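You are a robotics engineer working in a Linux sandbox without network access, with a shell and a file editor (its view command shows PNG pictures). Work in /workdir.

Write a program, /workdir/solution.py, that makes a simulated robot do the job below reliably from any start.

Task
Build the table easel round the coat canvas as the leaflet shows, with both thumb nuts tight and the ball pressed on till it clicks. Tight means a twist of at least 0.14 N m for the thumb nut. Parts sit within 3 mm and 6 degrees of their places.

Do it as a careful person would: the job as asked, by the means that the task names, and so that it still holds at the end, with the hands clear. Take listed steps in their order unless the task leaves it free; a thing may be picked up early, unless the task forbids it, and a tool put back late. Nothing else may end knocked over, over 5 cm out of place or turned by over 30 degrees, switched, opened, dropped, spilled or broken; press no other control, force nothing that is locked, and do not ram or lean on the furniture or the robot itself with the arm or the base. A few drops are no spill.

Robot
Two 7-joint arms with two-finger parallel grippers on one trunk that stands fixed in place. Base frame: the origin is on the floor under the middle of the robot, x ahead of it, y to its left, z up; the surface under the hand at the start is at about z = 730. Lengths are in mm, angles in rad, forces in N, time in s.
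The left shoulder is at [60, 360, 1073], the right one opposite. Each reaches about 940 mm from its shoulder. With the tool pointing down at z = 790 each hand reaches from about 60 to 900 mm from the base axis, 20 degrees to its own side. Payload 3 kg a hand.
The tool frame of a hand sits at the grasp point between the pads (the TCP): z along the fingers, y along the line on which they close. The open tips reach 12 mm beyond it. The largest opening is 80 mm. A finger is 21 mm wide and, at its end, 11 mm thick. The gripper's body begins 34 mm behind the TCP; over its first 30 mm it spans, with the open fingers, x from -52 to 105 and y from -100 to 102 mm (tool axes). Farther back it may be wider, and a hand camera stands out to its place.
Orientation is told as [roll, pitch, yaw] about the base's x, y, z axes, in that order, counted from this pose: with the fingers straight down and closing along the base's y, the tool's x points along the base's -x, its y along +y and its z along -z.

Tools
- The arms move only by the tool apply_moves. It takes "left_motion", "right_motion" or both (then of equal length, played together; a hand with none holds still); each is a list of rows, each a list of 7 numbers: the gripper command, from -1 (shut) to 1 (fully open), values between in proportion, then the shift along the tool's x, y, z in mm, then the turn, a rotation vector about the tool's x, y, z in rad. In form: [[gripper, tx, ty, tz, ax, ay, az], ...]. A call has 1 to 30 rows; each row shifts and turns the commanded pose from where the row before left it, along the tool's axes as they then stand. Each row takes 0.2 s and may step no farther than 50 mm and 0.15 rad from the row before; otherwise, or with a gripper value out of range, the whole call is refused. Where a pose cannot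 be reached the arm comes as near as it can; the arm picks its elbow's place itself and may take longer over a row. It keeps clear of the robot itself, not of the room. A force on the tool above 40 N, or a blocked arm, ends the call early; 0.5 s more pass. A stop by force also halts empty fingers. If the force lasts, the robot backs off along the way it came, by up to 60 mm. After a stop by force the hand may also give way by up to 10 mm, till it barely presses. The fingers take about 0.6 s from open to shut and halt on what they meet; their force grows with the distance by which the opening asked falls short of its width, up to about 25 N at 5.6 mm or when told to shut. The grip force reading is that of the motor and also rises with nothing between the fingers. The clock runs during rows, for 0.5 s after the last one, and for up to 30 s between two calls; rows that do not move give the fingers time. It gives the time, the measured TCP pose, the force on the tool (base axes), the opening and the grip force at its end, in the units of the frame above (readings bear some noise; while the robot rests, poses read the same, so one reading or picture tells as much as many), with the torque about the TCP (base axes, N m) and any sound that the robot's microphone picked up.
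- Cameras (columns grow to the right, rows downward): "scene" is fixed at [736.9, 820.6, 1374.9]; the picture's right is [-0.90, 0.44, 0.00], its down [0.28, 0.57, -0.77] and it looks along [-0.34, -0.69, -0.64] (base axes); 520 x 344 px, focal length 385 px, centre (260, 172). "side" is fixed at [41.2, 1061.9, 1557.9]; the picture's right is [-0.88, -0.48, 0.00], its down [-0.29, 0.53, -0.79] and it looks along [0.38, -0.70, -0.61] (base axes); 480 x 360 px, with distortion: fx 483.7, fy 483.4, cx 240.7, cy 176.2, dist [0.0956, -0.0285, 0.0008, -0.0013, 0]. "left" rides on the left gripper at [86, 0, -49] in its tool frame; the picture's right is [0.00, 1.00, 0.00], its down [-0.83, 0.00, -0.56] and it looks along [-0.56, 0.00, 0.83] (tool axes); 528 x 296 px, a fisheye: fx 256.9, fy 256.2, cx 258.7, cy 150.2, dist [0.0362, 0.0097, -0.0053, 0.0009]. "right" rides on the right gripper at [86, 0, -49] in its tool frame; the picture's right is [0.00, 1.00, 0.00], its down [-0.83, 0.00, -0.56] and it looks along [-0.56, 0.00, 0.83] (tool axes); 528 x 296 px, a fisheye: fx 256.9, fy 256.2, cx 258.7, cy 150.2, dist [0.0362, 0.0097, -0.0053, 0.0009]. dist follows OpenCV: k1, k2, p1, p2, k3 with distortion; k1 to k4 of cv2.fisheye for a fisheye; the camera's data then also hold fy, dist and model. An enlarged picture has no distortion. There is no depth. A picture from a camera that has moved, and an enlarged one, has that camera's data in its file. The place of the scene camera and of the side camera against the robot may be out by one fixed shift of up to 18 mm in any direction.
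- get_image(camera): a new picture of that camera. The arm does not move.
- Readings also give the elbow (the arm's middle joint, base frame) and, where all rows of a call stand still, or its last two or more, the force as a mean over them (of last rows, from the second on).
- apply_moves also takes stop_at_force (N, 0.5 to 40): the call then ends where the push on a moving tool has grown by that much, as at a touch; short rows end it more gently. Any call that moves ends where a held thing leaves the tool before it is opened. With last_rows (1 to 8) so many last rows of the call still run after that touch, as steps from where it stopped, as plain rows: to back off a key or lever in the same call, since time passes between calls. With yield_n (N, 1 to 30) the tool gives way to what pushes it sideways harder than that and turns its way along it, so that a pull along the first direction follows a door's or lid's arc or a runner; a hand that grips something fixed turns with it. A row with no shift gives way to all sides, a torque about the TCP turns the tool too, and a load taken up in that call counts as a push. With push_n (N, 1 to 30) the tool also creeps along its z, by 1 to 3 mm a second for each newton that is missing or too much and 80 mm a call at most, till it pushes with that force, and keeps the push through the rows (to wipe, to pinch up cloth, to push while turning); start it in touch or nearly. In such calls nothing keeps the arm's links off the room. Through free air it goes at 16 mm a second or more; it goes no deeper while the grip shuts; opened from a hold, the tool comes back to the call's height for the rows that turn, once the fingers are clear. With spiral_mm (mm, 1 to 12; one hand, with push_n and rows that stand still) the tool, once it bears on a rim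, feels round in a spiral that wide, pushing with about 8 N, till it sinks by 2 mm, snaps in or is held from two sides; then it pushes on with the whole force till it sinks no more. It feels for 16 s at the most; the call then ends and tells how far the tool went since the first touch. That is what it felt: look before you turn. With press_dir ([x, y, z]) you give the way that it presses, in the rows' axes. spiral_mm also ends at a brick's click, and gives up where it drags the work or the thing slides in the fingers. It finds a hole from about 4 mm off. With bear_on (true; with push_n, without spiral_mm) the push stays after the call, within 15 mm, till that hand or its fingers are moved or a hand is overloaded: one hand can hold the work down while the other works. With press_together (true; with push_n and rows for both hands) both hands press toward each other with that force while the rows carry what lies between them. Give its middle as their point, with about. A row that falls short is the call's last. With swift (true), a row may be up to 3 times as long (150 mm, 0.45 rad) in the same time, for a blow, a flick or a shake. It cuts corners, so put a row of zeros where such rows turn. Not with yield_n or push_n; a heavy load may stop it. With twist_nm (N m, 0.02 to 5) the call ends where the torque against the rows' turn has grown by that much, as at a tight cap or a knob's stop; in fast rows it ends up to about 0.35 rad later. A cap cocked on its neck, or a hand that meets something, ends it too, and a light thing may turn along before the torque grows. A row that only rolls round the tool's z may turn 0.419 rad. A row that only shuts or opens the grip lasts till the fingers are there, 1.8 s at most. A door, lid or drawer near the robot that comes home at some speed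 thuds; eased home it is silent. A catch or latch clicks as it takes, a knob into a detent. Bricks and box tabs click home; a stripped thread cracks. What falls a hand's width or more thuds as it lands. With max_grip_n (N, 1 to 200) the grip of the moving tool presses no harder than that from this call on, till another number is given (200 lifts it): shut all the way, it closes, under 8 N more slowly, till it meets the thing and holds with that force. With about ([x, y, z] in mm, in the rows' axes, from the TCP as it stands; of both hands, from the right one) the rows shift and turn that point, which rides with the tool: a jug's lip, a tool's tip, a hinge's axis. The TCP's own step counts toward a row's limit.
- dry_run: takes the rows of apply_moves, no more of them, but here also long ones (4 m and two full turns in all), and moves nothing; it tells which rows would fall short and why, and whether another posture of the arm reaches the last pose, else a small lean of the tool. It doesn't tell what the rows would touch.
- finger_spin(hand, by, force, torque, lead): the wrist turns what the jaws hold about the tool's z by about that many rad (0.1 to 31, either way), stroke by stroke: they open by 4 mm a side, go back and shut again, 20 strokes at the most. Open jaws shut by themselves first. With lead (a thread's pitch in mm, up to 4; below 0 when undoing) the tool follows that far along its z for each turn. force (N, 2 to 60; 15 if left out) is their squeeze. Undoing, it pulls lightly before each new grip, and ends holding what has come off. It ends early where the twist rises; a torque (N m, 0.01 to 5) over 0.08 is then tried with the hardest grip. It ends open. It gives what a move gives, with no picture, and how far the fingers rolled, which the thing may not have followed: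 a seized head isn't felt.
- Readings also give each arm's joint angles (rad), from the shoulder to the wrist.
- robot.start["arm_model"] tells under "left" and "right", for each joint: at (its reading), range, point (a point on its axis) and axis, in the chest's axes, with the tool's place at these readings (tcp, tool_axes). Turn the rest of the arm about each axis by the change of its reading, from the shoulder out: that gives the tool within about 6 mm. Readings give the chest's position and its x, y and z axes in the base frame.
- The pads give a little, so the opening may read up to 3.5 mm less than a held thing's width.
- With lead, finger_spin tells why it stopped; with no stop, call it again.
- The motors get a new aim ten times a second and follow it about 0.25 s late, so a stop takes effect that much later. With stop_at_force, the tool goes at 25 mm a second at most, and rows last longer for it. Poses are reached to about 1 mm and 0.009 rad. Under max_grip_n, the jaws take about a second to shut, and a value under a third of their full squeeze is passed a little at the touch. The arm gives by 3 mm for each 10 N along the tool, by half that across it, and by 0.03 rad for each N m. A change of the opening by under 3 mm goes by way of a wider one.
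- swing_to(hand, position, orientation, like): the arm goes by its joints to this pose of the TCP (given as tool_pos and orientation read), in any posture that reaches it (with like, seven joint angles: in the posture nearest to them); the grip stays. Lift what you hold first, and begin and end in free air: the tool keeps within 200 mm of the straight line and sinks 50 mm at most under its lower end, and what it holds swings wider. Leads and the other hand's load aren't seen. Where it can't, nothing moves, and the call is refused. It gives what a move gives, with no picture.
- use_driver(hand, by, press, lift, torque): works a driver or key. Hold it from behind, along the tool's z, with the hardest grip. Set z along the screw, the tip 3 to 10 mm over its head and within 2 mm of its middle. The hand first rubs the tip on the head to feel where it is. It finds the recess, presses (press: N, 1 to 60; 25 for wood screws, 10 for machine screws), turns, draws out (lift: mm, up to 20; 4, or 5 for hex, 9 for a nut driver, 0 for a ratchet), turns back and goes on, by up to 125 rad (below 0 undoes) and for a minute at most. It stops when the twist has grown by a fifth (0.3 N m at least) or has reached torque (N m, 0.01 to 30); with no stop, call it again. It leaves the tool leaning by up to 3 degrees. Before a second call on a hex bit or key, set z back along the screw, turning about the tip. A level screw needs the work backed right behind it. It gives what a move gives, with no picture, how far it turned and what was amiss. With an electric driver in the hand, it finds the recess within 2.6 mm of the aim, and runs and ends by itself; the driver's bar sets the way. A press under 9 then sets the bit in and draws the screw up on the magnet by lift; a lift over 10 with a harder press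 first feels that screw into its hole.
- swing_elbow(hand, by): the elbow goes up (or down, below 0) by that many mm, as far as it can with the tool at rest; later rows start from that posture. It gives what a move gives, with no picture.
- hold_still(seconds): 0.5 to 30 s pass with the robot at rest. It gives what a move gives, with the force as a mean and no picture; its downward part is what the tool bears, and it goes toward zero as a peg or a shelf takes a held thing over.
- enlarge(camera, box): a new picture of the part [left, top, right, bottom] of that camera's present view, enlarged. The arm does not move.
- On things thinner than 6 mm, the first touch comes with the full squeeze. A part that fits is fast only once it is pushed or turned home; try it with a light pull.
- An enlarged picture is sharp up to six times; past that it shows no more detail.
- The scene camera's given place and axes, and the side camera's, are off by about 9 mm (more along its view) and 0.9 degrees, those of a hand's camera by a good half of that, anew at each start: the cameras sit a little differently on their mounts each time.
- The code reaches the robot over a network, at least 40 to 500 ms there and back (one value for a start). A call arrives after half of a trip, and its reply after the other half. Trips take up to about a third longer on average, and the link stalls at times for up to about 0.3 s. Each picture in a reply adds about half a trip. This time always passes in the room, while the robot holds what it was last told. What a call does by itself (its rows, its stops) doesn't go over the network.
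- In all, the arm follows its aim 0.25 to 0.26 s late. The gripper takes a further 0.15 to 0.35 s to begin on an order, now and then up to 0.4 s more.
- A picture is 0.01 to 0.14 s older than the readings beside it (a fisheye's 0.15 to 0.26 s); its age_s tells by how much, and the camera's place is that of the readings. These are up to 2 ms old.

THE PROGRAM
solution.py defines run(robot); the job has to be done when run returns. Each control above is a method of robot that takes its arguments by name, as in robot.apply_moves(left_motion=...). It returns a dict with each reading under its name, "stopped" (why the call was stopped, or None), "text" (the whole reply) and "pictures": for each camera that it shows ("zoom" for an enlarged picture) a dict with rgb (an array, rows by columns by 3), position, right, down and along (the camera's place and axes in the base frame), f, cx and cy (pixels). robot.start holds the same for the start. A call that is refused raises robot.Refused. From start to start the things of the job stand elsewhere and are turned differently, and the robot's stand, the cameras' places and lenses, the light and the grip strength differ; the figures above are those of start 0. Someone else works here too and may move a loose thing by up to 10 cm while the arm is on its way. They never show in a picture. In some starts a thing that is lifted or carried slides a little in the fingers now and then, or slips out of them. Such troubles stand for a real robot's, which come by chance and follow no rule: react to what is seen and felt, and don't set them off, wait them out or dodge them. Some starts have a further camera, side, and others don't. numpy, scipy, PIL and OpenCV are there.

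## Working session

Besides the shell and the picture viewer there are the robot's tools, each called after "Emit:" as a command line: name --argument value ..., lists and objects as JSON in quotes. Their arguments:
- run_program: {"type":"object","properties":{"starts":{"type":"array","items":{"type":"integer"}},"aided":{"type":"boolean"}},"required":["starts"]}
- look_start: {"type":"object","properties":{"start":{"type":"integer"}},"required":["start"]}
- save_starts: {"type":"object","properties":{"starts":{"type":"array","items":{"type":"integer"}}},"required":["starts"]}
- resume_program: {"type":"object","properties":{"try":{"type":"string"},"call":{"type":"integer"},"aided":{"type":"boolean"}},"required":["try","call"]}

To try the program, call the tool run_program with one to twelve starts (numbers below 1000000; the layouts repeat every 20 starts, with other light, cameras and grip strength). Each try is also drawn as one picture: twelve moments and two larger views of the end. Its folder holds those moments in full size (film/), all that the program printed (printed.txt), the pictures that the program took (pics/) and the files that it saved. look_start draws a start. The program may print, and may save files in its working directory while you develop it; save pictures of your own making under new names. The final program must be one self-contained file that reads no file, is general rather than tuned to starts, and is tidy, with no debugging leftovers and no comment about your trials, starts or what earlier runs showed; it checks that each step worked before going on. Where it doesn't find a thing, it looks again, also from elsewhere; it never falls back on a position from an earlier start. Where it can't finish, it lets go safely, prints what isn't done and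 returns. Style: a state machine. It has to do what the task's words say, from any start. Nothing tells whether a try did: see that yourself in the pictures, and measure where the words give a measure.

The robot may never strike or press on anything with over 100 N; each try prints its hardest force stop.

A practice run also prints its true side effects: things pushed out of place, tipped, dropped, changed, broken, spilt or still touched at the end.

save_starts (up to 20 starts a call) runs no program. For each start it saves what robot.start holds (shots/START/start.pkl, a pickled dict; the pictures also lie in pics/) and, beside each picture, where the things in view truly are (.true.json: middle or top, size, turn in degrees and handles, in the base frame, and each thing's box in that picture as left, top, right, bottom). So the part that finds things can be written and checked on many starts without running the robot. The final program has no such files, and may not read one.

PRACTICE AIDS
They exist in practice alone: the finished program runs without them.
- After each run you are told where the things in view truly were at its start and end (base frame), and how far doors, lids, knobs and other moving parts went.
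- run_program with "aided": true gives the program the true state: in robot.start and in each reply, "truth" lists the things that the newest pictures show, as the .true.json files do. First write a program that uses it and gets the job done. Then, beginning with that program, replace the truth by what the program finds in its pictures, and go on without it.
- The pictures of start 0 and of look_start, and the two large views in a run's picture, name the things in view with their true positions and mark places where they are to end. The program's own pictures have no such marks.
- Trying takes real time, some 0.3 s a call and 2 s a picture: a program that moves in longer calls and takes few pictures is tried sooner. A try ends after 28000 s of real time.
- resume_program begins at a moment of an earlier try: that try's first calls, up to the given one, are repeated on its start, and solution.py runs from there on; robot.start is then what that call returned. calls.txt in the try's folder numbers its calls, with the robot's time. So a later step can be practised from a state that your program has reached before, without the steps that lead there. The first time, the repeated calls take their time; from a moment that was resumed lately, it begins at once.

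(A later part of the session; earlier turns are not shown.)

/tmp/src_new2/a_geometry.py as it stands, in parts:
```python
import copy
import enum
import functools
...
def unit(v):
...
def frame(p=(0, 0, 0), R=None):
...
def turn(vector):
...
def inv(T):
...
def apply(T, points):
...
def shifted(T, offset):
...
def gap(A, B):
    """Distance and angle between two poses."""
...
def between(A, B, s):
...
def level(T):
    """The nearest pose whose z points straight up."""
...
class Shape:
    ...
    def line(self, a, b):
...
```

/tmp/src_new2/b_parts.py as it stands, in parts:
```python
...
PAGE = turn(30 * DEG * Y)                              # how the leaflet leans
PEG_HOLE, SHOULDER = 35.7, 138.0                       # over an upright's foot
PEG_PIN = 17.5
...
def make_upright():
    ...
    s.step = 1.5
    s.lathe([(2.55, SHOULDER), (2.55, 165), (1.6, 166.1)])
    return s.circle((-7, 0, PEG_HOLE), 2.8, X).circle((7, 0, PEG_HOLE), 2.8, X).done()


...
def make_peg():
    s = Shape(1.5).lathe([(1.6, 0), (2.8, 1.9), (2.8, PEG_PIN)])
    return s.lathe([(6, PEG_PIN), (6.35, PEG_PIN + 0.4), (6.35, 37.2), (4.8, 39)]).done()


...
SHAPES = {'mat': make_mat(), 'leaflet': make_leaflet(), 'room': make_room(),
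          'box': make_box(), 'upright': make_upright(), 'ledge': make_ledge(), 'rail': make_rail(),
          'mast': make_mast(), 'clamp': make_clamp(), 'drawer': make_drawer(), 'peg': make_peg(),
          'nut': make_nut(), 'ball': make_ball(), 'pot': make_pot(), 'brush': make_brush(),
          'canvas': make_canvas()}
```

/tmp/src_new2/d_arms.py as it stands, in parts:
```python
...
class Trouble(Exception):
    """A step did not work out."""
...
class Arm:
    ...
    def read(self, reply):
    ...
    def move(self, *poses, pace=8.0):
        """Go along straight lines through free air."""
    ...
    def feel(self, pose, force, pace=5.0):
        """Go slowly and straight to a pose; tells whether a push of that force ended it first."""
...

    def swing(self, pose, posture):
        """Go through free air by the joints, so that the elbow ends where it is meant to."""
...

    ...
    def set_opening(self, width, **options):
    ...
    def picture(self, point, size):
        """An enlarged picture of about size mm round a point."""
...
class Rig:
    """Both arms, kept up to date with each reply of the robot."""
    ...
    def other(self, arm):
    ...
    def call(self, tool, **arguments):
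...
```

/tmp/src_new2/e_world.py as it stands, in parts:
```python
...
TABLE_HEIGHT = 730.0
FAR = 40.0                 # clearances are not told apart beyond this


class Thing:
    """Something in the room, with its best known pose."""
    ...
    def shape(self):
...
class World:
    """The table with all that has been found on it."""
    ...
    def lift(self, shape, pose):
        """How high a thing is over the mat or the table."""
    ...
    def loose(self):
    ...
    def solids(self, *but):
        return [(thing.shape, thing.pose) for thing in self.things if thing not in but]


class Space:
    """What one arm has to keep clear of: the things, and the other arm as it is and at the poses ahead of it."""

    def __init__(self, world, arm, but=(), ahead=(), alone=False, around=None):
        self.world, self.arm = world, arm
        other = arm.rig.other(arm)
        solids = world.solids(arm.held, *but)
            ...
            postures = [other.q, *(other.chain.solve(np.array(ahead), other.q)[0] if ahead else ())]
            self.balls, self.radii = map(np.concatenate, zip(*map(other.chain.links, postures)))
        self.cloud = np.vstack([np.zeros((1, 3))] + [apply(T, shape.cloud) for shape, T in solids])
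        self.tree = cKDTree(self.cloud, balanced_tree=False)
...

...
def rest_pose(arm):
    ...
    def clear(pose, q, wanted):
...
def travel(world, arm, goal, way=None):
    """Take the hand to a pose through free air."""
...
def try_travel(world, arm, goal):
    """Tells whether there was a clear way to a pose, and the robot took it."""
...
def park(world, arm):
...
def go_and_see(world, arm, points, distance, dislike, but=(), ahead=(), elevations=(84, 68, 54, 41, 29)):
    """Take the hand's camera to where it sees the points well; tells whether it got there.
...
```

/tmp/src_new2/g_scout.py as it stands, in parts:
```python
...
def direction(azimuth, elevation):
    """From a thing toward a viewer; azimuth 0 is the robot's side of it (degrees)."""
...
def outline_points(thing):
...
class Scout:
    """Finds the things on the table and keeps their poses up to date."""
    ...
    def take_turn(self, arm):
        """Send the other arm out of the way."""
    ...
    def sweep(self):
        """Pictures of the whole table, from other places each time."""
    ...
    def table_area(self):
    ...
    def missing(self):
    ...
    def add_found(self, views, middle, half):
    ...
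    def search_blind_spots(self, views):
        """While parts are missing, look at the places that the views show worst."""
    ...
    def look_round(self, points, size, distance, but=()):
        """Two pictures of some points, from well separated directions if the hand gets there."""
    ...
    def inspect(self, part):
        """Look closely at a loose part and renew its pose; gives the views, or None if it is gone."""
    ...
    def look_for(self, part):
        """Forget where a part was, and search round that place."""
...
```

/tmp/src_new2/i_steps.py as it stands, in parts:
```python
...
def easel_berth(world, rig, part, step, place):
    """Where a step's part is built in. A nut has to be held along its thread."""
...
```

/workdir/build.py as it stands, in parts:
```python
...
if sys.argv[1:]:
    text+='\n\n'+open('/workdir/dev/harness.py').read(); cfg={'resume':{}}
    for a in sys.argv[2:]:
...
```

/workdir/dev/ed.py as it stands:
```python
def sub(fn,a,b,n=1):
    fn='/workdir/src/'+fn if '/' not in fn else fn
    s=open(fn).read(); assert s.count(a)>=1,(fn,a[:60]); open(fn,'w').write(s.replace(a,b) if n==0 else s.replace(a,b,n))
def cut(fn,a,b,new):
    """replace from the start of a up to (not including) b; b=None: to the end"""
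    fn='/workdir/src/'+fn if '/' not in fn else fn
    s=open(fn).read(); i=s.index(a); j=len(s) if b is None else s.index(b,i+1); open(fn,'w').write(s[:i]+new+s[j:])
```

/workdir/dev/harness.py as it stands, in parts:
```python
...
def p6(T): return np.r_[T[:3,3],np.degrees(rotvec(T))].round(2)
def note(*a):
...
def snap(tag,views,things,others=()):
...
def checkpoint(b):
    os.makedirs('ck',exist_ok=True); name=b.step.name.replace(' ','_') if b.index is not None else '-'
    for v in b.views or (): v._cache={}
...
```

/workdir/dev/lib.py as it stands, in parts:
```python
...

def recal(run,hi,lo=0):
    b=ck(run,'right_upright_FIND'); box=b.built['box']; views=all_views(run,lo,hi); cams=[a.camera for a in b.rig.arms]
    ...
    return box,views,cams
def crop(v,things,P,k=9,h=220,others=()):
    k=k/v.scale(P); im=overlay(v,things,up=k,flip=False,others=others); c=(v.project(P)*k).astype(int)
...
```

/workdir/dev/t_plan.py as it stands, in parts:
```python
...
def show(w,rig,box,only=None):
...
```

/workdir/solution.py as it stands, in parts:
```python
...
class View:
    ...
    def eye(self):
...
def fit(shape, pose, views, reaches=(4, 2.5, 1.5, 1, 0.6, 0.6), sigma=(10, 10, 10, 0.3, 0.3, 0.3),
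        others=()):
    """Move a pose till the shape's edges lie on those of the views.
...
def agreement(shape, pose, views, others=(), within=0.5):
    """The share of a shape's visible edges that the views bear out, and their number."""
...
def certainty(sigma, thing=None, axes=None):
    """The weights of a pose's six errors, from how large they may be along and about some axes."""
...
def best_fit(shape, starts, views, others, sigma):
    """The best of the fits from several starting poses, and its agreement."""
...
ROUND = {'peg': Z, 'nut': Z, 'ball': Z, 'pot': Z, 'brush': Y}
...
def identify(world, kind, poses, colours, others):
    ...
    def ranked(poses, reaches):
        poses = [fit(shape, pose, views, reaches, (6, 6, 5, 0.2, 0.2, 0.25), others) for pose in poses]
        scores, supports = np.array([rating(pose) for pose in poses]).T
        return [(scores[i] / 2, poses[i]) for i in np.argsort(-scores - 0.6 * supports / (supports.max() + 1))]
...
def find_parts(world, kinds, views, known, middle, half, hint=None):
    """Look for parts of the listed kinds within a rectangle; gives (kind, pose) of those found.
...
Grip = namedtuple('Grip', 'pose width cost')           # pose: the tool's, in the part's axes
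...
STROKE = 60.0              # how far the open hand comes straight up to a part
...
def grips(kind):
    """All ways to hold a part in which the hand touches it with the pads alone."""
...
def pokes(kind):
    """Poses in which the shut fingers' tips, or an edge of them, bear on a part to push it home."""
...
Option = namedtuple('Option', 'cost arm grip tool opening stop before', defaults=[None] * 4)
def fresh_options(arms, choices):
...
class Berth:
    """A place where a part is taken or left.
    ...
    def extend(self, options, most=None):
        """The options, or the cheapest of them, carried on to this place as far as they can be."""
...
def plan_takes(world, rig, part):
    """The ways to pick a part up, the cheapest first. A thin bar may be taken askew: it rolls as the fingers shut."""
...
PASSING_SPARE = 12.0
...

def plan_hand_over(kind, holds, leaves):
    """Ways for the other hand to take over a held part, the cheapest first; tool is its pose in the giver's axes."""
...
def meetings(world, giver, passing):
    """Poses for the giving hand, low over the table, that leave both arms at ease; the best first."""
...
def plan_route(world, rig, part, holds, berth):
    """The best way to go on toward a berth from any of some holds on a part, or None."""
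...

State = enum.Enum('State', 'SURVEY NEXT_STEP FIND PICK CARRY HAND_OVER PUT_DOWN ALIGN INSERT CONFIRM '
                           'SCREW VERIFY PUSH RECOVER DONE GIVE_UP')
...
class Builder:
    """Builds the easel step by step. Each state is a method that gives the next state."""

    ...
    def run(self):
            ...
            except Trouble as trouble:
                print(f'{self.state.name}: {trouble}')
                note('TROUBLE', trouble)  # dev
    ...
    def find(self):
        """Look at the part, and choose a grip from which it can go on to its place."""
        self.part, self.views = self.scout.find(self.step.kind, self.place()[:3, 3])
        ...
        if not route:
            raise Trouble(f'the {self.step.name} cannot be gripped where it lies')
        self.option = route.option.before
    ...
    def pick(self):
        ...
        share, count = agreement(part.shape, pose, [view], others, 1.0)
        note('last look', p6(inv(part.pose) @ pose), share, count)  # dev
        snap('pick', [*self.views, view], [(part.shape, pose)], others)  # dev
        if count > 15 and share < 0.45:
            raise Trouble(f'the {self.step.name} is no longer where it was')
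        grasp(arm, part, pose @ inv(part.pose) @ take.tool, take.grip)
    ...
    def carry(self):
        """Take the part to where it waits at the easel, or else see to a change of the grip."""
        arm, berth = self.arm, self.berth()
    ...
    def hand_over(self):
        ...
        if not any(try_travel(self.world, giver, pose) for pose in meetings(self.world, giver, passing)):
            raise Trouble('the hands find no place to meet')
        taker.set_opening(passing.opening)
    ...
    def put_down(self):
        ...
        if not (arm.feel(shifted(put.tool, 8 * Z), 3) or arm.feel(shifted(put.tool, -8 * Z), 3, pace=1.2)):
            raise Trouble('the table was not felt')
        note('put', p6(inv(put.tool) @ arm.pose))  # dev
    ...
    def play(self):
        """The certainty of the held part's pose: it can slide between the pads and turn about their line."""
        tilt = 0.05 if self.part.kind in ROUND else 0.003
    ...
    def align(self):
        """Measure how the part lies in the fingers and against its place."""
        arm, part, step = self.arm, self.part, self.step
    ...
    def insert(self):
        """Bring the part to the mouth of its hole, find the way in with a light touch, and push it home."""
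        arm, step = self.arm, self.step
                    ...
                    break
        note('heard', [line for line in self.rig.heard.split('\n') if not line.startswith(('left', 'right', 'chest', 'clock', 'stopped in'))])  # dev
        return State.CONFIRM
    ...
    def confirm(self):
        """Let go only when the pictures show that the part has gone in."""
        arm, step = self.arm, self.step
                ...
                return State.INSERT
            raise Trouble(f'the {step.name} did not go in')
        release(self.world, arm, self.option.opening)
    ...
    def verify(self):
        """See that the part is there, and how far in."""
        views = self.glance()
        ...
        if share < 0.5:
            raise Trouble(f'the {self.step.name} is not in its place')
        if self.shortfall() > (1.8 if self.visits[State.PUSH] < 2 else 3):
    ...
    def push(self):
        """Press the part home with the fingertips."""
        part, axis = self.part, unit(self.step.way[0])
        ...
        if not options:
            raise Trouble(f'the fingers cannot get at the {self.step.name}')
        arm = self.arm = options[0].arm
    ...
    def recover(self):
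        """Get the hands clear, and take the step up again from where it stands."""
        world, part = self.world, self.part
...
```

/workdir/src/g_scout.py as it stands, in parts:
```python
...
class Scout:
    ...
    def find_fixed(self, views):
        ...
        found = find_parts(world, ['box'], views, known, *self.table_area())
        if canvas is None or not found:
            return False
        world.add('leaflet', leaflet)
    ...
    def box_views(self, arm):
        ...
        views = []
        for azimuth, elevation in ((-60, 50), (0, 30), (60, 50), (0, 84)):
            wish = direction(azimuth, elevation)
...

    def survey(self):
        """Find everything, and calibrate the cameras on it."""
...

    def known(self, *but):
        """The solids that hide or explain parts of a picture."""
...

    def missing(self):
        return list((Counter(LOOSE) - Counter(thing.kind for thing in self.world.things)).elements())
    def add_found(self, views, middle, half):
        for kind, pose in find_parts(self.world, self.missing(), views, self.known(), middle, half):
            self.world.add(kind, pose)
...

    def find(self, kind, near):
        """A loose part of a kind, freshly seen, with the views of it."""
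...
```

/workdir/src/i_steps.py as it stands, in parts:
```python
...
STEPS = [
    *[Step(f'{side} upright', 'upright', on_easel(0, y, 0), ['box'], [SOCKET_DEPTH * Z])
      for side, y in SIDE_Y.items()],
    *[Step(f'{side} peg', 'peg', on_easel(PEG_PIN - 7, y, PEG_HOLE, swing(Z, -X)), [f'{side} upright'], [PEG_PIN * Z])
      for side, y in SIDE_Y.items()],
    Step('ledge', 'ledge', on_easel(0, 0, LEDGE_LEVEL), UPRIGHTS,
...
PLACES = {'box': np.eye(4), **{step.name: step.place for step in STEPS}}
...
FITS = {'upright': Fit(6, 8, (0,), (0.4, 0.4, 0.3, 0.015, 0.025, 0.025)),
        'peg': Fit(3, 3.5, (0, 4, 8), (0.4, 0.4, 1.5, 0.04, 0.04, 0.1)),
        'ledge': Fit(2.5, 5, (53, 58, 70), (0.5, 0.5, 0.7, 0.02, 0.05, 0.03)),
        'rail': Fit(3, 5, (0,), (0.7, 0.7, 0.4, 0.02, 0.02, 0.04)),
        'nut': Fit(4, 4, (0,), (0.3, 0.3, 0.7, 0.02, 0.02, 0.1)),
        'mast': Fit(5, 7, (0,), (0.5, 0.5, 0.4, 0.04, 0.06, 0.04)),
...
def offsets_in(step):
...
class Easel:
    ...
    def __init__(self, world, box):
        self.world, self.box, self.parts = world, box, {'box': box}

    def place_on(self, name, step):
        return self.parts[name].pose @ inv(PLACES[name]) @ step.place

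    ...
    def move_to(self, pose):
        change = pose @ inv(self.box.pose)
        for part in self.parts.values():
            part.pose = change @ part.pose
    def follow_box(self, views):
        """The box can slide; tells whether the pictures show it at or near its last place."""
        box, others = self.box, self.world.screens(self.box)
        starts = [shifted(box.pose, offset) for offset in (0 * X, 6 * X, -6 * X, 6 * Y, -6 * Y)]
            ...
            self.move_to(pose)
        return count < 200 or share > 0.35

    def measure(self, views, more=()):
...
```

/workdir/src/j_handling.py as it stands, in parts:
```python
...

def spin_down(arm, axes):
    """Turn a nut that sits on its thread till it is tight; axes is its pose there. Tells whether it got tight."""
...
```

```bash
cd /workdir && cat > /tmp/e1.py <<'EOF'
exec(open('/workdir/dev/ed.py').read())
sub('b_parts.py',"PEG_HOLE, SHOULDER = 35.7, 138.0                       # over an upright's foot","PEG_HOLE, SHOULDER, STUD_TOP = 35.7, 138.0, 166.0      # over an upright's foot")
sub('b_parts.py',"(2.55, 165), (1.6, 166.1)]","(2.55, STUD_TOP - 1), (1.6, STUD_TOP)]")
sub('b_parts.py',"[(1.6, 0), (2.8, 1.9), (2.8, PEG_PIN)]","[(1.5, 0), (2.6, 1.9), (2.6, PEG_PIN)]")
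cut('j_handling.py',"def spin_down",None,'''def spin_down(arm, seat, height):
    """Turn a nut, that is that high over its seat, down its thread; tells whether it got tight."""
    arm.held = None
    for _ in range(10):
        reply = arm.spin(12.0, NUT_TWIST, NUT_LEAD)
        note('spin', p6(inv(seat) @ arm.pose), height, arm.opening, arm.q, [line for line in reply['text'].split('\\n') if not line.startswith(('left', 'right', 'chest', 'clock'))])  # dev
        if 'rose to the torque' in reply['text']:
            return True
        height = max(height - NUT_LEAD * reply['fingers rolled'] / (2 * np.pi), 0)
        upright = swing(arm.aim[:3, 2], -seat[:3, 2]) @ arm.aim[:3, :3]
        arm.move(frame(apply(seat, (height + NUT_GRIP) * Z), upright), pace=2)
    return False
''')
sub('d_arms.py','''    def swing(self, pose, posture):''','''    def trim(self):
        """Take some of the miss of a free move for a lasting one, which the next moves make up for."""
        self.aim = between(self.aim, self.pose, 0.35)

    def spin(self, angle, twist, lead):
        """Turn what is between the fingers stroke by stroke; they end open."""
        reply = self.rig.call('finger_spin', hand=self.side, by=angle, force=15.0, torque=twist, lead=lead)
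        self.aim, self.grip = self.pose, self.opening / 40 - 1
        return reply

    def swing(self, pose, posture):''')
# world
sub('e_world.py','''        return [(thing.shape, thing.pose) for thing in self.things if thing not in but]
''','''        return [(thing.shape, thing.pose) for thing in self.things if thing not in but]

    def standing(self):
        return [thing for thing in self.things if thing.kind not in ('mat', 'room')]

    def screens(self, *but):
        """The solids that hide or explain parts of a picture."""
        return [(thing.shape, thing.pose) for thing in self.standing() if thing not in but]
''')
cut('g_scout.py',"    def known(self, *but):","    def missing(self):","")
sub('g_scout.py',"self.known(","self.world.screens(",0)
sub('e_world.py','''    """What one arm has to keep clear of: the things, and the other arm as it is and at the poses ahead of it."""
''','''    """What one arm has to keep clear of: the things and the other arm.

    If poses ahead of the other arm are given, it is left a wide berth there: close by, its moves are less true.
    """
''')
sub('e_world.py','''            self.balls, self.radii = map(np.concatenate, zip(*map(other.chain.links, postures)))
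''','''            balls = [*map(other.chain.links, postures), *[(apply(T, HAND_BALLS), np.full(4, 50.0)) for T in ahead]]
            self.balls, self.radii = map(np.concatenate, zip(*balls))
            self.radii = self.radii + ALOOF * bool(ahead)
''')
sub('e_world.py','''FAR = 40.0                 # clearances are not told apart beyond this
''','''FAR = 40.0                 # clearances are not told apart beyond this
ALOOF = 80.0               # the further room that an arm is left for fine work
HAND_BALLS = [(0, -60, -75), (0, 60, -75), (70, 0, -70), (0, 0, -25)]
''')
cut('g_scout.py',"        for azimuth, elevation in ((-60, 50)","    def survey(self):",'''        for azimuth, elevation, distance in ((-60, 50, 270), (-75, 30, 180), (0, 30, 270), (0, 55, 160), (75, 30, 180),
                                             (60, 50, 270), (0, 84, 270)):
            wish = direction(azimuth, elevation)
            if go_and_see(self.world, arm, outline_points(self.box), distance,
                          lambda directions: 3 * np.linalg.norm(directions - wish, axis=1), but=[self.box]):
                views.append(arm.picture(self.box.centre, 290))
        return views

''')
sub('g_scout.py','''        if canvas is None or not found:
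''','''        note('fixed', p6(mat), canvas is not None, len(found), len(views))  # dev
        if canvas is None or not found:
            snap('fixed', views, [(SHAPES['mat'], mat)])  # dev
''')
cut('g_scout.py',"    def find(self, kind, near):",None,'''    def find_box(self):
        """The box's pose, searched for round its last place."""
        middle = self.box.pose[:3, 3]
        patch = middle + [(x, y, 30) for x in (-130, 0, 130) for y in (-130, 0, 130)]
        views = self.look_round(patch, 560, 420, self.world.standing())
        others = [(part.shape, part.pose) for part in self.world.loose()]
        for _, pose in find_parts(self.world, ['box'], views, others, middle, (220, 220), self.box):
            return level(shifted(pose, (middle[2] - pose[2, 3]) * Z))
        raise Trouble('the box is not in sight')

    def find(self, kind, near):
        """A loose part of a kind, freshly seen, with the views of it."""
        swept = False
        for _ in range(6):
            parts = [part for part in self.world.loose() if part.kind == kind]
            if parts:
                part = min(parts, key=lambda part: np.linalg.norm(part.centre - near))
                views = self.inspect(part)
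                if not views:
                    self.look_for(part)
                elif part.kind == kind:
                    return part, views
            elif not swept:
                swept, views = True, self.sweep()
                self.add_found(views, *self.table_area())
                self.search_blind_spots(views)
        raise Trouble(f'no {kind} is in sight')
''')
EOF
python3 /tmp/e1.py && cat > src/k_builder.py <<'EOF'
# ---------------------------------------------------------------------------
# The state machine
# ---------------------------------------------------------------------------

State = enum.Enum('State', 'SURVEY NEXT_STEP FIND PICK CARRY HAND_OVER PUT_DOWN ALIGN INSERT CONFIRM '
                           'SCREW VERIFY PUSH RECOVER FINISH GIVE_UP DONE')
AT_EASEL = (State.INSERT, State.CONFIRM, State.SCREW, State.PUSH)
PATIENCE = 12              # how often one step may come back to the same state


class Builder:
    """Builds the easel step by step. Each state is a method that gives the next state."""

    def __init__(self, robot):
        self.rig, self.world = Rig(robot), World()
        self.scout, self.easel = Scout(self.rig, self.world), None
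        self.state, self.failed = State.SURVEY, None
        self.visits = Counter()            # of each state, in the present step
        self.step = self.part = self.arm = None
        self.views = None                  # of the part where it lies
        self.option = None                 # the planned use of a grip
        self.way_back = None               # the part's pose and the fingers' opening where it was taken
        self.fastened = False              # the nut has been felt to be tight, or the ball heard to click
        self.reviews = 0

    def run(self):
        while self.state is not State.DONE:
            checkpoint(self)  # dev
            self.visits[self.state] += 1
            try:
                self.state = getattr(self, self.state.name.lower())()
            except Trouble as trouble:
                print(f'{self.state.name}: {trouble}')
                note('TROUBLE', trouble)  # dev
                self.failed = self.failed if self.state is State.RECOVER else self.state
                self.state = State.RECOVER
            if self.visits[self.state] >= PATIENCE:
                self.state = State.GIVE_UP

    # ----- measuring the present step's part against its place -----

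    def place(self, offset=(0, 0, 0)):
        return self.easel.place(self.step, offset)

    def shortfall(self):
        return self.easel.miss(self.step, self.part)[0]

    def watch(self, points, ahead=()):
        """Pictures of some points, from the working hand and from the free one at several places.

        They are chosen to tell best where things are across the part's way in. The free hand ends
        well clear of the poses ahead of the working one.
        """
        watcher, middle = self.rig.other(self.arm), points.mean(0)
        size = 2 * np.linalg.norm(points - middle, axis=1).max() + 60
        axis = self.place()[:3, :3] @ unit(self.step.way[0])
        views = [self.arm.picture(middle, size)]

        def dislike(directions):
            sights = [unit(view.eye - middle) * (1 if i else 0.6) for i, view in enumerate(views)]
            known = 1.05 * np.eye(3) + sum(s @ s * np.eye(3) - np.outer(s, s) for s in sights)
            spread = np.linalg.inv(known - directions[:, :, None] * directions[:, None])
            return 2.5 * np.log(np.trace(spread, axis1=1, axis2=2) - spread @ axis @ axis)

        for distance, clear_of in ((170, ()), (170, ()), (250, ahead))[:3 if ahead else 2]:
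            if go_and_see(self.world, watcher, points, max(distance, size), dislike, [self.part], clear_of,
                          (54, 41, 29, 17)):
                views.append(watcher.picture(middle, size))
            elif clear_of:
                park(self.world, watcher)
        return views

    def glance(self):
        """A picture of the part from each hand as it stands."""
        return [arm.picture(self.part.centre, 2 * self.part.shape.radius + 60) for arm in self.rig.arms]

    def with_box(self, views):
        """The views and a wider one, after they have been used to follow the box."""
        views = [*views, self.rig.other(self.arm).picture(self.easel.box.centre, 280)]
        if not self.easel.follow_box(views):
            raise BoxMoved('the box is no longer where it was')
        return views

    def play(self):
        """The certainty of the held part's pose: it can slide between the pads and turn about their line."""
        tilt = 0.02 if self.part.kind in ROUND else 0.003
        return certainty((4, 0.2, 4, tilt, 0.02 if self.part.kind == 'ball' else 0.07, tilt), self.part, self.arm.pose)

    def measure_grasp(self, views):
        """See how the part lies in the fingers."""
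        arm, part, others = self.arm, self.part, self.world.screens(self.part)
        slides = [np.eye(4), *[frame(d * axis) for d in (-6, 6) for axis in (X, Z)], turn(0.13 * Y), turn(-0.13 * Y)]
        starts = [arm.pose @ slide @ inv(arm.grasp) for slide in slides[:5 if part.kind == 'ball' else 7]]
        pose, share = best_fit(part.shape, starts, views, others, self.play(), 0.06)
        note('in hand', p6(inv(arm.pose) @ pose @ arm.grasp), share)  # dev
        part.pose, arm.grasp = pose, inv(pose) @ arm.pose
        return share

    def measure_held(self, views):
        """Renew the poses of the held part and of the easel from the same pictures."""
        arm, part = self.arm, self.part
        self.measure_grasp(views)
        middle = inv(arm.pose) @ part.pose
        middle[1, 3] -= (apply(middle, self.option.grip.pose[:3, 3]))[1] * 0
        self.easel.measure(self.with_box(views), [Tie(part, None, part.pose, self.play())])
        note('joint', p6(inv(arm.pose) @ part.pose @ arm.grasp), 'supports', [p6(inv(self.easel.box.pose @ PLACES[name]) @ self.easel.parts[name].pose) for name in self.step.on])  # dev
        snap(self.state.name, views, [(t.shape, t.pose) for t in (part, *self.easel.parts.values())], self.world.screens())  # dev
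        arm.grasp = inv(part.pose) @ arm.pose

    def locate(self, views):
        """Look for the loose part along its way in; tells whether it is there."""
        part, step, views = self.part, self.step, self.with_box(views)
        others, axis = self.world.screens(part), unit(step.way[0])
        starts = [self.place(short * axis) for short in np.arange(0, max(self.shortfall(), 0) + 6, 5)]
        play = FITS[step.kind].play + np.r_[0.7 + 3 * np.abs(axis), 0, 0, 0]
        last, part.pose = part.pose, starts[0]
        part.pose = best_fit(part.shape, starts, views, others, certainty(play, part, starts[0]))[0]
        self.easel.measure(views, self.easel.ties(step, part, slack=3))
        share, count = agreement(part.shape, part.pose, views, others, 0.7)
        note('locate', p6(inv(self.place()) @ part.pose), share, count)  # dev
        snap(self.state.name, views, [(t.shape, t.pose) for t in (part, *self.easel.parts.values())], self.world.screens())  # dev
        if share < 0.55 or count < 30:
            part.pose = last
            return False
        return True

    # ----- states -----

    def survey(self):
        self.world.things, self.world.mat = [], None
        self.scout.survey()
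        note('world', [(t.kind, p6(t.pose)[:3].round()) for t in self.world.things], self.scout.missing(), [p6(a.camera.offset) for a in self.rig.arms])  # dev
        self.easel = Easel(self.world, self.scout.box)
        return State.NEXT_STEP

    def next_step(self):
        self.visits.clear()
        self.fastened = False
        self.step = next((step for step in STEPS if step.name not in self.easel.parts), None)
        return State.FIND if self.step else State.FINISH

    def find(self):
        """Look at the part, and choose a grip from which it can go on to its place."""
        self.part, self.views = self.scout.find(self.step.kind, self.place()[:3, 3])
        takes = plan_takes(self.world, self.rig, self.part)
        route = plan_route(self.world, self.rig, self.part, takes, self.easel.berth(self.rig, self.step, self.part))
        if not route:
            raise Trouble(f'the {self.step.name} cannot be gripped where it lies')
        self.option = route.option.before
        note('part', p6(self.part.pose), 'plan', route.by, self.option.arm.side, self.option.cost, route.option.cost, 'grip', p6(self.option.grip.pose), 'z', self.option.tool[:3, 2], self.option.opening)  # dev
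        return State.PICK

    def pick(self):
        """Take a last look at the part from above it, and take it up."""
        take, part = self.option, self.part
        arm = self.arm = self.scout.take_turn(take.arm)
        arm.set_opening(take.opening)
        travel(self.world, arm, take.tool @ frame(-STROKE * Z))
        view, others = arm.picture(part.centre, 2 * part.shape.radius + 30), self.world.screens(part)
        pose = fit(part.shape, part.pose, [*self.views, view], (2, 1.5, 1, 0.7), (2, 2, 1, 0.003, 0.003, 0.03), others)
        share, count = agreement(part.shape, pose, [view], others, 1.0)
        note('last look', p6(inv(part.pose) @ pose), share, count)  # dev
        snap('pick', [*self.views, view], [(part.shape, pose)], others)  # dev
        if count > 15 and share < 0.45:
            raise Trouble(f'the {self.step.name} is no longer where it was')
        self.way_back = pose, take.opening
        grasp(arm, part, pose @ inv(part.pose) @ take.tool, take.grip)
        arm.move(shifted(arm.aim, 15 * Z), shifted(arm.aim, 60 * Z))
        return State.CARRY

    def holds(self):
        return [Option(0, self.arm, Grip(self.arm.grasp, self.arm.width, 0))]

    def back_again(self):
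        """The option of putting the held part back where it was taken."""
        pose, opening = self.way_back
        return self.holds()[0]._replace(tool=pose @ self.arm.grasp, opening=max(opening, self.arm.width + 7))

    def carry(self):
        """Take the part to where it waits at the easel, or else see to a change of the grip."""
        arm, berth = self.arm, self.easel.berth(self.rig, self.step, self.part)
        route = plan_route(self.world, self.rig, self.part, self.holds(), berth)
        if not route:
            self.option = self.back_again()
            return State.PUT_DOWN
        self.option = route.option
        note('route', route.by, route.option.cost, 'z', route.option.tool[:3, 2], 'x', route.option.tool[:3, 0], route.option.opening, route.option.stop)  # dev
        if route.by != 'direct':
            return State.HAND_OVER if route.by == 'hand_over' else State.PUT_DOWN
        arm.grasp = inv(berth.way[0]) @ self.option.tool
        goal = berth.way[-1] @ arm.grasp
        if gap(arm.pose, goal)[0] > 20 or not try_travel(self.world, arm, goal):
            travel(self.world, self.scout.take_turn(arm), goal)
        return State.ALIGN

    def hand_over(self):
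        giver, taker, part, passing = self.arm, self.option.arm, self.part, self.option
        self.scout.take_turn(giver)
        if not any(try_travel(self.world, giver, pose) for pose in meetings(self.world, giver, passing)):
            raise Trouble('the hands find no place to meet')
        taker.set_opening(passing.opening)
        planned = giver.grasp
        self.measure_grasp(self.watch(outline_points(part)))
        if (np.array(gap(inv(planned), inv(giver.grasp))) > (2.5, 0.08)).any():
            return State.CARRY
        moved = (giver.pose @ inv(giver.grasp) - giver.pose @ inv(planned))[:3, 3]
        tool = giver.pose @ passing.tool
        tool = tool @ frame((moved @ tool[:3, 1]) * Y)
        travel(self.world, taker, tool @ frame(-STROKE * Z))
        hold = inv(giver.pose @ inv(planned)) @ giver.pose @ passing.tool
        grasp(taker, part, tool, passing.grip._replace(pose=hold))
        self.arm = taker
        release(self.world, giver, giver.width + PASSING_SPARE)
        park(self.world, giver)
        return State.CARRY

    def put_down(self):
        arm, put = self.scout.take_turn(self.arm), self.option
        travel(self.world, arm, shifted(put.tool, 60 * Z))
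        if not (arm.feel(shifted(put.tool, 8 * Z), 3) or arm.feel(shifted(put.tool, -8 * Z), 3, pace=1.2)):
            raise Trouble('the table was not felt')
        note('put', p6(inv(put.tool) @ arm.pose))  # dev
        release(self.world, arm, put.opening)
        return State.FIND

    def align(self):
        """Measure how the part lies in the fingers and against its place."""
        arm, part, step = self.arm, self.part, self.step
        ahead = [self.place(offset) @ arm.grasp for offset in offsets_in(step)[::2]]
        ahead += [arm.pose, ahead[0] @ frame(-STROKE * Z)]
        entry = apply(self.place(step.way[-1]), part.shape.vertices[::1 + len(part.shape.vertices) // 40])
        planned = arm.grasp
        self.measure_held(self.watch(np.vstack([outline_points(part), entry]), ahead))
        return State.CARRY if (np.array(gap(planned, arm.grasp)) > (4, 0.08)).any() else State.INSERT

    def insert(self):
        """Bring the part to the mouth of its hole, find the way in with a light touch, and push it home."""
        step = self.step
        insertion = Insertion(self.arm, self.easel, step, self.visits[State.INSERT])
        self.rig.heard = ''
        insertion.enter()
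        if step.kind in ('nut', 'ball'):
            insertion.press()
        else:
            insertion.drive(FITS[step.kind].let_go[self.option.stop] or -4.0)
        self.fastened = 'click' in self.rig.heard
        note('heard', [line for line in self.rig.heard.split('\n') if not line.startswith(('left', 'right', 'chest', 'clock', 'stopped in'))])  # dev
        return State.CONFIRM

    def confirm(self):
        """Let go only when the pictures show that the part has gone in."""
        step = self.step
        self.measure_held(self.glance())
        depth, aside = self.easel.miss(step, self.part, TIPS.get(step.kind, np.zeros(3)))
        note('confirm', p6(inv(self.place()) @ self.part.pose))  # dev
        if depth > max(np.linalg.norm(step.way[0]) - 2.5, 3) or depth < -6 or np.linalg.norm(aside) > 3.5:
            raise Trouble(f'the {step.name} did not go in')
        if step.kind == 'nut':
            return State.SCREW
        release(self.world, self.arm, self.option.opening)
        return State.VERIFY

    def reach(self, choices, spare):
        """Bring a hand to just before the part where it sits in the easel; gives the tool's pose in its axes."""
        axis, start = unit(self.step.way[0]), self.shortfall() + 12
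        way = [self.place(short * axis) for short in np.linspace(0, start, int(start / 18) + 2)]
        options = Berth(self.world, self.rig, self.part, way, (spare,)).extend(fresh_options(self.rig.arms, choices))
        if not options:
            raise Trouble(f'the fingers cannot get at the {self.step.name}')
        arm = self.arm = self.scout.take_turn(options[0].arm)
        hold = inv(way[0]) @ options[0].tool
        note('reach', arm.side, options[0].cost, p6(hold), options[0].tool[:3, 2])  # dev
        arm.set_opening(options[0].opening)
        travel(self.world, arm, way[-1] @ hold @ frame(-30 * Z))
        arm.move(way[-1] @ hold)
        return hold

    def screw(self):
        """Turn the nut down its stud till it is tight."""
        height = max(self.shortfall(), 0)
        if self.arm.held:
            self.scout.take_turn(self.arm)
        else:
            hold = self.reach(list(filter(along_thread, grips('nut'))), 12)
            self.arm.feel(self.place(height * Z) @ hold, 5, pace=2.5)
            if self.fastened:
                self.arm.spin(-6.0, NUT_TWIST + 0.1, -NUT_LEAD)
        self.fastened = spin_down(self.arm, self.place(), height)
        self.part.pose = self.place(height * Z)
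        release(self.world, self.arm, 40)
        return State.VERIFY

    def verify(self):
        """See that the part is there, and how far in."""
        part, kind = self.part, self.step.kind
        points = np.vstack([outline_points(part), apply(self.place() @ inv(part.pose), outline_points(part))])
        watching = gap(self.rig.other(self.arm).pose, rest_pose(self.rig.other(self.arm)))[0] > 10
        if not (watching and self.locate(self.glance())) and not self.locate(self.watch(points)):
            raise Trouble(f'the {self.step.name} is not in its place')
        again = State.SCREW if kind == 'nut' else State.PUSH
        if self.shortfall() > (1.5 if self.visits[again] < 2 else 2.5):
            return again
        if kind in ('nut', 'ball') and not self.fastened and self.visits[again] < 3:
            return again
        part.built_in, self.easel.parts[self.step.name] = True, part
        return State.NEXT_STEP

    def push(self):
        """Press the part home with the fingertips."""
        hold = self.reach(pokes(self.step.kind), 0)
        arm, start = self.arm, self.arm.aim
        force = FITS[self.step.kind].push * min(1 + 0.3 * (self.visits[State.PUSH] - 1), 2)
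        end = self.place((-14 if self.step.kind == 'ball' else -3) * unit(self.step.way[0])) @ hold
        self.rig.heard = ''
        stopped = arm.feel(frame(end[:3, 3], start[:3, :3]), min(force, 37), pace=1.0)
        self.fastened |= 'click' in self.rig.heard
        note('pushed', stopped, p6(inv(self.place()) @ arm.pose @ inv(hold)), arm.force, self.fastened)  # dev
        arm.move(start)
        back_out(self.world, arm)
        arm.set_opening(60)
        return State.VERIFY

    def recover(self):
        """Get the hands clear, and take the step up again from where it stands."""
        world, part = self.world, self.part
        for arm in self.rig.arms:
            if not arm.held:
                get_clear(world, arm)
        if self.failed in (State.SURVEY, State.FINISH):
            return self.failed
        holder = next((arm for arm in self.rig.arms if arm.held), None)
        if holder:
            self.arm = holder
            if self.failed in AT_EASEL:
                offsets = offsets_in(self.step)
                near = np.argmin([gap(self.place(offset), part.pose)[0] for offset in offsets])
                holder.move(*[self.place(offset) @ holder.grasp for offset in offsets[near + 1:] or offsets[-1:]],
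                            pace=3)
            elif world.lift(part.shape, part.pose) < 30:
                holder.move(shifted(holder.aim, 50 * Z))
        if self.easel.lost:
            self.easel.move_to(self.scout.find_box())
        if holder:
            return State.CARRY
        if self.failed in AT_EASEL:
            return State.VERIFY
        if part in world.loose() and world.lift(part.shape, part.pose) > 14:
            self.scout.look_for(part)
        return State.FIND

    def finish(self):
        """Take the hands away."""
        for arm in self.rig.arms:
            park(self.world, arm)
        print('The easel is built.')
        return State.DONE

    def give_up(self):
        """Put down what is held, take the hands away, and tell what is not done."""
        for arm in self.rig.arms:
            with contextlib.suppress(Trouble):
                if arm.held:
                    self.arm, self.option = arm, self.back_again()
                    self.put_down()
                get_clear(self.world, arm)
                park(self.world, arm)
        done = self.easel.parts if self.easel else ()
        print('Not done:', ', '.join(step.name for step in STEPS if step.name not in done))
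        return State.DONE


def run(robot):
    cv2.setNumThreads(1)
    Builder(robot).run()
EOF
cat > /tmp/e2.py <<'EOF'
exec(open('/workdir/dev/ed.py').read())
sub('a_geometry.py',"import copy\n","import contextlib\n")
sub('k_builder.py','''        middle = inv(arm.pose) @ part.pose
        middle[1, 3] -= (apply(middle, self.option.grip.pose[:3, 3]))[1] * 0
''','')
sub('k_builder.py','''        if not self.easel.follow_box(views):
            raise BoxMoved('the box is no longer where it was')
''','''        self.easel.follow_box(views)
''')
sub('i_steps.py','''"""The box can slide; tells whether the pictures show it at or near its last place."""''','''"""The box can slide: move it, with all that is on it, to where the pictures show it."""''')
sub('i_steps.py','''        return count < 200 or share > 0.35
''','''        if count > 200 and share < 0.35:
            self.lost = True
            raise Trouble('the box is no longer where it was')
''')
sub('i_steps.py','''{'box': box}

''','''{'box': box}
        self.lost = False

''')
sub('i_steps.py','''        change = pose @ inv(self.box.pose)
''','''        self.lost, change = False, pose @ inv(self.box.pose)
''')
sub('/workdir/dev/harness.py',"name=b.step.name.replace(' ','_') if b.index is not None else '-'","name=b.step.name.replace(' ','_') if b.step else '-'")
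EOF
python3 /tmp/e2.py; grep -n "copy\." src/*.py; python3 build.py dev && python3 -m pyflakes solution.py 2>&1 | head; cat dev/t_search.py; cat dev/t_plan.py
```

```text
2821 lines
python3.13: No module named pyflakes
exec(open('/workdir/dev/lib.py').read())
cv2.setNumThreads(1)
NAMES={'upright':'easel upright','ledge':'easel ledge','rail':'head rail','mast':'easel mast','drawer':'pencil drawer','clamp':'canvas clamp','ball':'ball finial','peg':'brass peg','nut':'thumb nut','pot':'blue water pot','brush':'short red brush','box':'easel box','canvas':'coat canvas'}
ims=[]
for s in map(int,sys.argv[1:]):
    V=load_views(f'runs/008_start{s}'); b=true_box(s); t0=time.time()
    w=World(); M=find_mat([v for v in V if v.tag=='first']); w.mat=w.add('mat',M); out=f'{s}: mat {p6(M)[[0,1,5]]-(b[0]-47.5,b[1],0)}'
    S=[v for v in V if v.tag=='survey']
    C=calibrate([w.mat],S,(16,12,10,8,6,4,3,2))
    for v in V: v.pose=v.given@C[v.side]
    out+=f' {p6(w.mat.pose)[[0,1,2,5]]-(b[0]-47.5,b[1],738,0)} {time.time()-t0:.0f}s'
    A=[v for v in V if v.tag!='box']
    sc,P=find_print('leaflet',A,w.mat.pose@frame((240,0,-8)),(72,150,21)); w.add('leaflet',P); out+=f' leaf {sc:.2f} {p6(inv(w.mat.pose)@P)[[0,1,5]].round()}'
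    sc,P=find_print('canvas',A,w.mat.pose@frame((130,-275,0)),(6,6,0)); w.add('canvas',P); out+=f' canvas {sc:.2f} {time.time()-t0:.0f}s'
    mid=apply(w.mat.pose,(60,-90,0)); half=(290,540)
    for k,P,sc in find_parts(w,['box'],S,w.solids(w.mat),mid,half): box=w.add(k,P); out+=f' box {sc:.2f} {p6(P)-np.r_[b,0,0,0]}'
    box.pose=frame(box.pose[:3,3],rot(rotvec(box.pose)*Z))
    S=[v for v in V if v.tag!='first']
    C=calibrate([w.mat,box],S,(10,10,8,8,6,6,5,5,4,4,3,3,2,2,1.5))
    print(out,f'{time.time()-t0:.0f}s'); out='   '
    kinds=['upright','upright','ledge','rail','mast','drawer','clamp','ball','peg','peg','nut','nut','pot','brush']
    for k,P,sc in find_parts(w,kinds,S,w.solids(w.mat),mid,half):
        th=w.add(k,P); kinds.remove(k)
        t=min([t for t in truth(s) if t['name']==NAMES[k]],key=lambda t:np.linalg.norm(t['centre']-th.centre))
        ax=Y if k=='brush' else Z; tilt=np.degrees(np.arccos((P[:3,:3]@ax)[2])); e=np.linalg.norm(t['centre']-th.centre)
        out+=f' {k} {sc:.2f}'+(f' [ERR {e:.0f}mm tilt {tilt:.0f}/{t["tilt"]}]' if e>2.5 or abs(tilt-t['tilt'])>6 else '')
    print(out,'MISSING',kinds,f'{time.time()-t0:.0f}s')

    def report():
        E=np.array([min([np.array(t['centre'])-th.centre for t in truth(s) if t['name']==NAMES[th.kind]],key=np.linalg.norm) for th in w.things if th.kind in NAMES])
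        print('    mean',np.median(E,0),'sd',1.48*np.median(np.abs(E-np.median(E,0)),0),p6(C['left']).round(1),p6(C['right']).round(1),f'{time.time()-t0:.0f}s')
    report()
    G=[t for t in w.things if t.kind in('mat','box','upright','ledge','rail','mast','drawer','clamp','nut')]
    C=calibrate(G,S,(3,2,2,1.5,1,1)); report()
    C=calibrate(G[1:],S,(1,1,1,1)); report()
exec(open('/workdir/dev/lib.py').read())
cv2.setNumThreads(1)
class FakeRobot:
    def __init__(s,st): s.start=pickle.load(open(f'/workdir/shots/{st}/start.pkl','rb'))
def flat(w,part):
    if part.kind=='canvas': return
    up=part.pose[2,:3]
    c=[u for u in (*np.eye(3),*-np.eye(3)) if u@up>0.96] 
    if c and part.kind!='clamp':
        T=nudge(part.pose,part.centre,np.r_[0,0,0,rotvec(swing(part.pose[:3,:3]@c[0],Z))])
        p=apply(T,part.shape.vertices); lift=(p[:,2]-w.floor(p)).min()
        part.pose=shifted(T,-lift*Z) if lift<4 else T
def show(w,rig,box,only=None):
    for st in STEPS:
        parts=[t for t in w.loose() if t.kind==st.kind]; place=box.pose@st.place
        if not parts: print('  no',st.kind); continue
        part=min(parts,key=lambda t:np.linalg.norm(t.centre-place[:3,3])); flat(w,part)
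        if not only or st.kind in only:
            G=grips(st.kind); t1=time.time()
            takes=plan_takes(w,rig,part); t2=time.time()
            r=plan_route(w,rig,part,takes,easel_berth(w,rig,part,st,place))
            if r:
                L=r.option; p=L.before
                print(f'  {st.name:15s} {len(takes):3d} {t2-t1:.0f}+{time.time()-t2:.0f}s {r.by[:4]} {p.arm.side[0]} {p.cost:.1f}/{L.cost:.1f} at',p.grip.pose[:3,3].round(0),'z',p.tool[:3,2].round(1),'-> z',L.tool[:3,2].round(1),'x',L.tool[:3,0].round(1),L.stop,flush=True)
            else: print(f'  {st.name:15s} {len(takes)} {time.time()-t1:.1f}s NONE',part.pose[:3,2],flush=True)
        part.pose=place; part.built_in=True
if __name__=='__main__':
  for s in sys.argv[1:]:
    if ':' in s:
        b=ck(*s.split(':')); w,rig,box=b.world,b.rig,b.scout.box
    else: w,cams=load_world(f'runs/009_start{s}'); rig=Rig(FakeRobot(s)); box=[t for t in w.things if t.kind=='box'][0]
    print('start',s,box.pose[:3,3]); show(w,rig,box)
```

```bash
cd /workdir && python3 - <<'EOF'
exec(open('/workdir/dev/ed.py').read())
f='/workdir/dev/t_plan.py'
sub(f,"def show(w,rig,box,only=None):\n","def show(w,rig,box,only=None):\n    E=Easel(w,box)\n")
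sub(f,"easel_berth(w,rig,part,st,place)","E.berth(rig,st,part)")
sub(f,"part.pose=place; part.built_in=True","part.pose=place; part.built_in=True; E.parts[st.name]=part")
sub(f,"if not parts: print('  no',st.kind); continue","if not parts: print('  no',st.kind); E.parts[st.name]=Thing(st.kind,place); continue")
cut('/workdir/dev/lib.py',"def recal(","def crop(","")
EOF
time python3 dev/t_plan.py 018_start4:FIND
```

```text
start 018_start4:FIND [687.29  79.76 738.08]
  right upright   205 1+1s dire l 0.0/0.3 at [ 0. -1. 85.] z [ 0.  0. -1.] -> z [ 0. -1.  0.] x [0.1 0.  1. ] 0
  left upright    227 1+1s dire l 0.1/0.3 at [ 0. -1. 85.] z [-0.  0. -1.] -> z [ 0. -1.  0.] x [0.1 0.  1. ] 0
  right peg       160 1+2s dire r 2.2/3.3 at [-10.   0.  31.] z [ 0.3 -0.1 -0.9] -> z [ 0.2 -0.5 -0.9] x [1.  0.2 0.2] 2
  left peg        176 2+3s dire r 0.5/0.7 at [ 0.  0. 39.] z [-0.5 -0.1 -0.9] -> z [ 0.8  0.  -0.6] x [0.6 0.  0.8] 0
  ledge           174 1+1s dire l 0.8/1.3 at [-12.  12.  14.] z [ 0.  0. -1.] -> z [-0.1 -0.  -1. ] x [-0.  1. -0.] 0
  head rail        61 0+0s dire l 0.7/0.7 at [ 0.  0. 14.] z [ 0.  0. -1.] -> z [-0.1 -0.  -1. ] x [-0.  1. -0.] 0
  right thumb nut  49 1+0s dire l 1.1/1.8 at [ 0.  0. 16.] z [-0.1 -0.3 -1. ] -> z [-0.1 -0.  -1. ] x [-0.  1. -0.] 0
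  left thumb nut   33 1+1s stop r 0.7/8.2 at [ 0.  0. 14.] z [-0.  0. -1.] -> z [ 0.  0. -1.] x [ 0.9 -0.5  0. ] 0
  mast            159 1+0s dire l 0.2/0.3 at [ 0.  4. 52.] z [-0.   0.3 -0.9] -> z [-0.  -0.9 -0.3] x [-0.1  0.3 -0.9] 0
  canvas          388 2+1s dire r 1.0/1.0 at [  0. -34. 142.] z [-0.   0.3 -0.9] -> z [-0.1  0.3 -0.9] x [-0.  -0.9 -0.3] 0
  clamp            33 0+0s dire r 2.1/2.5 at [-13.   0.  19.] z [ 0.4 -0.4 -0.8] -> z [-0.1  0.6 -0.8] x [0.1 0.8 0.6] 0
  ball             37 0+7s hand r 1.8/3.2 at [2. 0. 5.] z [ 0.3 -0.1 -1. ] -> z [-0.3  0.  -0.9] x [-0. -1.  0.] 0
  drawer          253 1+0s dire r 0.5/0.8 at [40.  0. 18.] z [-0.2 -0.  -1. ] -> z [-0.2 -0.  -1. ] x [-1.  -0.   0.2] 1
  pot              70 2+1s dire l 0.4/0.6 at [ 0.  0. 27.] z [-0.2 -0.3 -0.9] -> z [ 0.2  0.2 -0.9] x [-0.7 -0.7 -0.3] 0
  brush            83 1+2s dire r 1.4/3.6 at [ 0. -7. -7.] z [ 0. -0. -1.] -> z [ 0.6  0.  -0.8] x [ 0. -1.  0.] 3
real	0m40.802s
user	0m40.207s
sys	0m0.632s
```

```bash
cd /workdir && python3 build.py dev cap=2400 real=3300 skip1='peg|ledge|rail|nut|mast|canvas|clamp|ball|upright' skip2='peg|ledge|canvas|clamp|nut|drawer|pot|brush' skip5='peg|ledge|canvas|clamp|mast|ball|drawer|pot|brush' skip12='nut|ball|drawer|pot|brush' stop='right_upright VERIFY|drawer CARRY'
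```

```text
2821 lines
```

Emit:
run_program --starts '[0]'

```text
start 0: the program ran to its end; ended at 234 s after 130 calls; force stops 0; side effects: none; picture: runs/029_start0/film.png
truly, at the start (base frame, mm): easel upright middle [415.0, 417.0, 753.0], turned 104.0 degrees; brass peg middle [693.0, -191.0, 750.0], turned 138.0 degrees; easel upright middle [467.0, 417.0, 753.0], turned 104.0 degrees; brass peg middle [481.0, 159.0, 744.0], turned -157.0 degrees; easel ledge middle [559.0, 440.0, 746.0], turned 52.0 degrees; head rail middle [433.0, 218.0, 747.0], turned 82.0 degrees; easel mast middle [675.0, 416.0, 755.0], turned 148.0 degrees; coat canvas middle [670.0, -95.0, 813.0], turned -90.0 degrees; canvas clamp middle [385.0, -29.0, 746.0], turned -111.0 degrees; pencil drawer middle [576.0, -210.0, 746.0], turned -30.0 degrees; blue water pot middle [474.0, -166.0, 753.0], turned 28.0 degrees; short red brush middle [593.0, -45.0, 751.0], turned -180.0 degrees; thumb nut middle [404.0, 110.0, 745.0], turned 21.0 degrees; thumb nut middle [382.0, -263.0, 737.0], turned 48.0 degrees; ball finial middle [795.0, -88.0, 742.0], turned 169.0 degrees; easel box middle [587.0, 180.0, 770.0], turned -90.0 degrees
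truly, at the end (base frame, mm): easel upright middle [415.0, 417.0, 753.0], turned 106.0 degrees; easel upright middle [628.0, 130.0, 861.0], turned 90.0 degrees; brass peg middle [484.0, 160.0, 745.0], turned -157.0 degrees; easel ledge middle [559.0, 440.0, 746.0], turned 52.0 degrees; head rail middle [433.0, 218.0, 747.0], turned 82.0 degrees; easel mast middle [675.0, 416.0, 755.0], turned 149.0 degrees; coat canvas middle [670.0, -95.0, 813.0], turned -90.0 degrees; canvas clamp middle [385.0, -29.0, 746.0], turned -111.0 degrees; pencil drawer middle [576.0, -210.0, 746.0], turned -30.0 degrees; blue water pot middle [474.0, -166.0, 753.0], turned 28.0 degrees; short red brush middle [593.0, -45.0, 751.0], turned -180.0 degrees; thumb nut middle [404.0, 110.0, 745.0], turned 21.0 degrees; thumb nut middle [382.0, -263.0, 737.0], turned 48.0 degrees; ball finial middle [795.0, -88.0, 742.0], turned 169.0 degrees; easel box middle [587.0, 180.0, 770.0], turned -90.0 degrees; easel work mat middle [540.0, 180.0, 744.0], turned -90.0 degrees
stopped as asked
```

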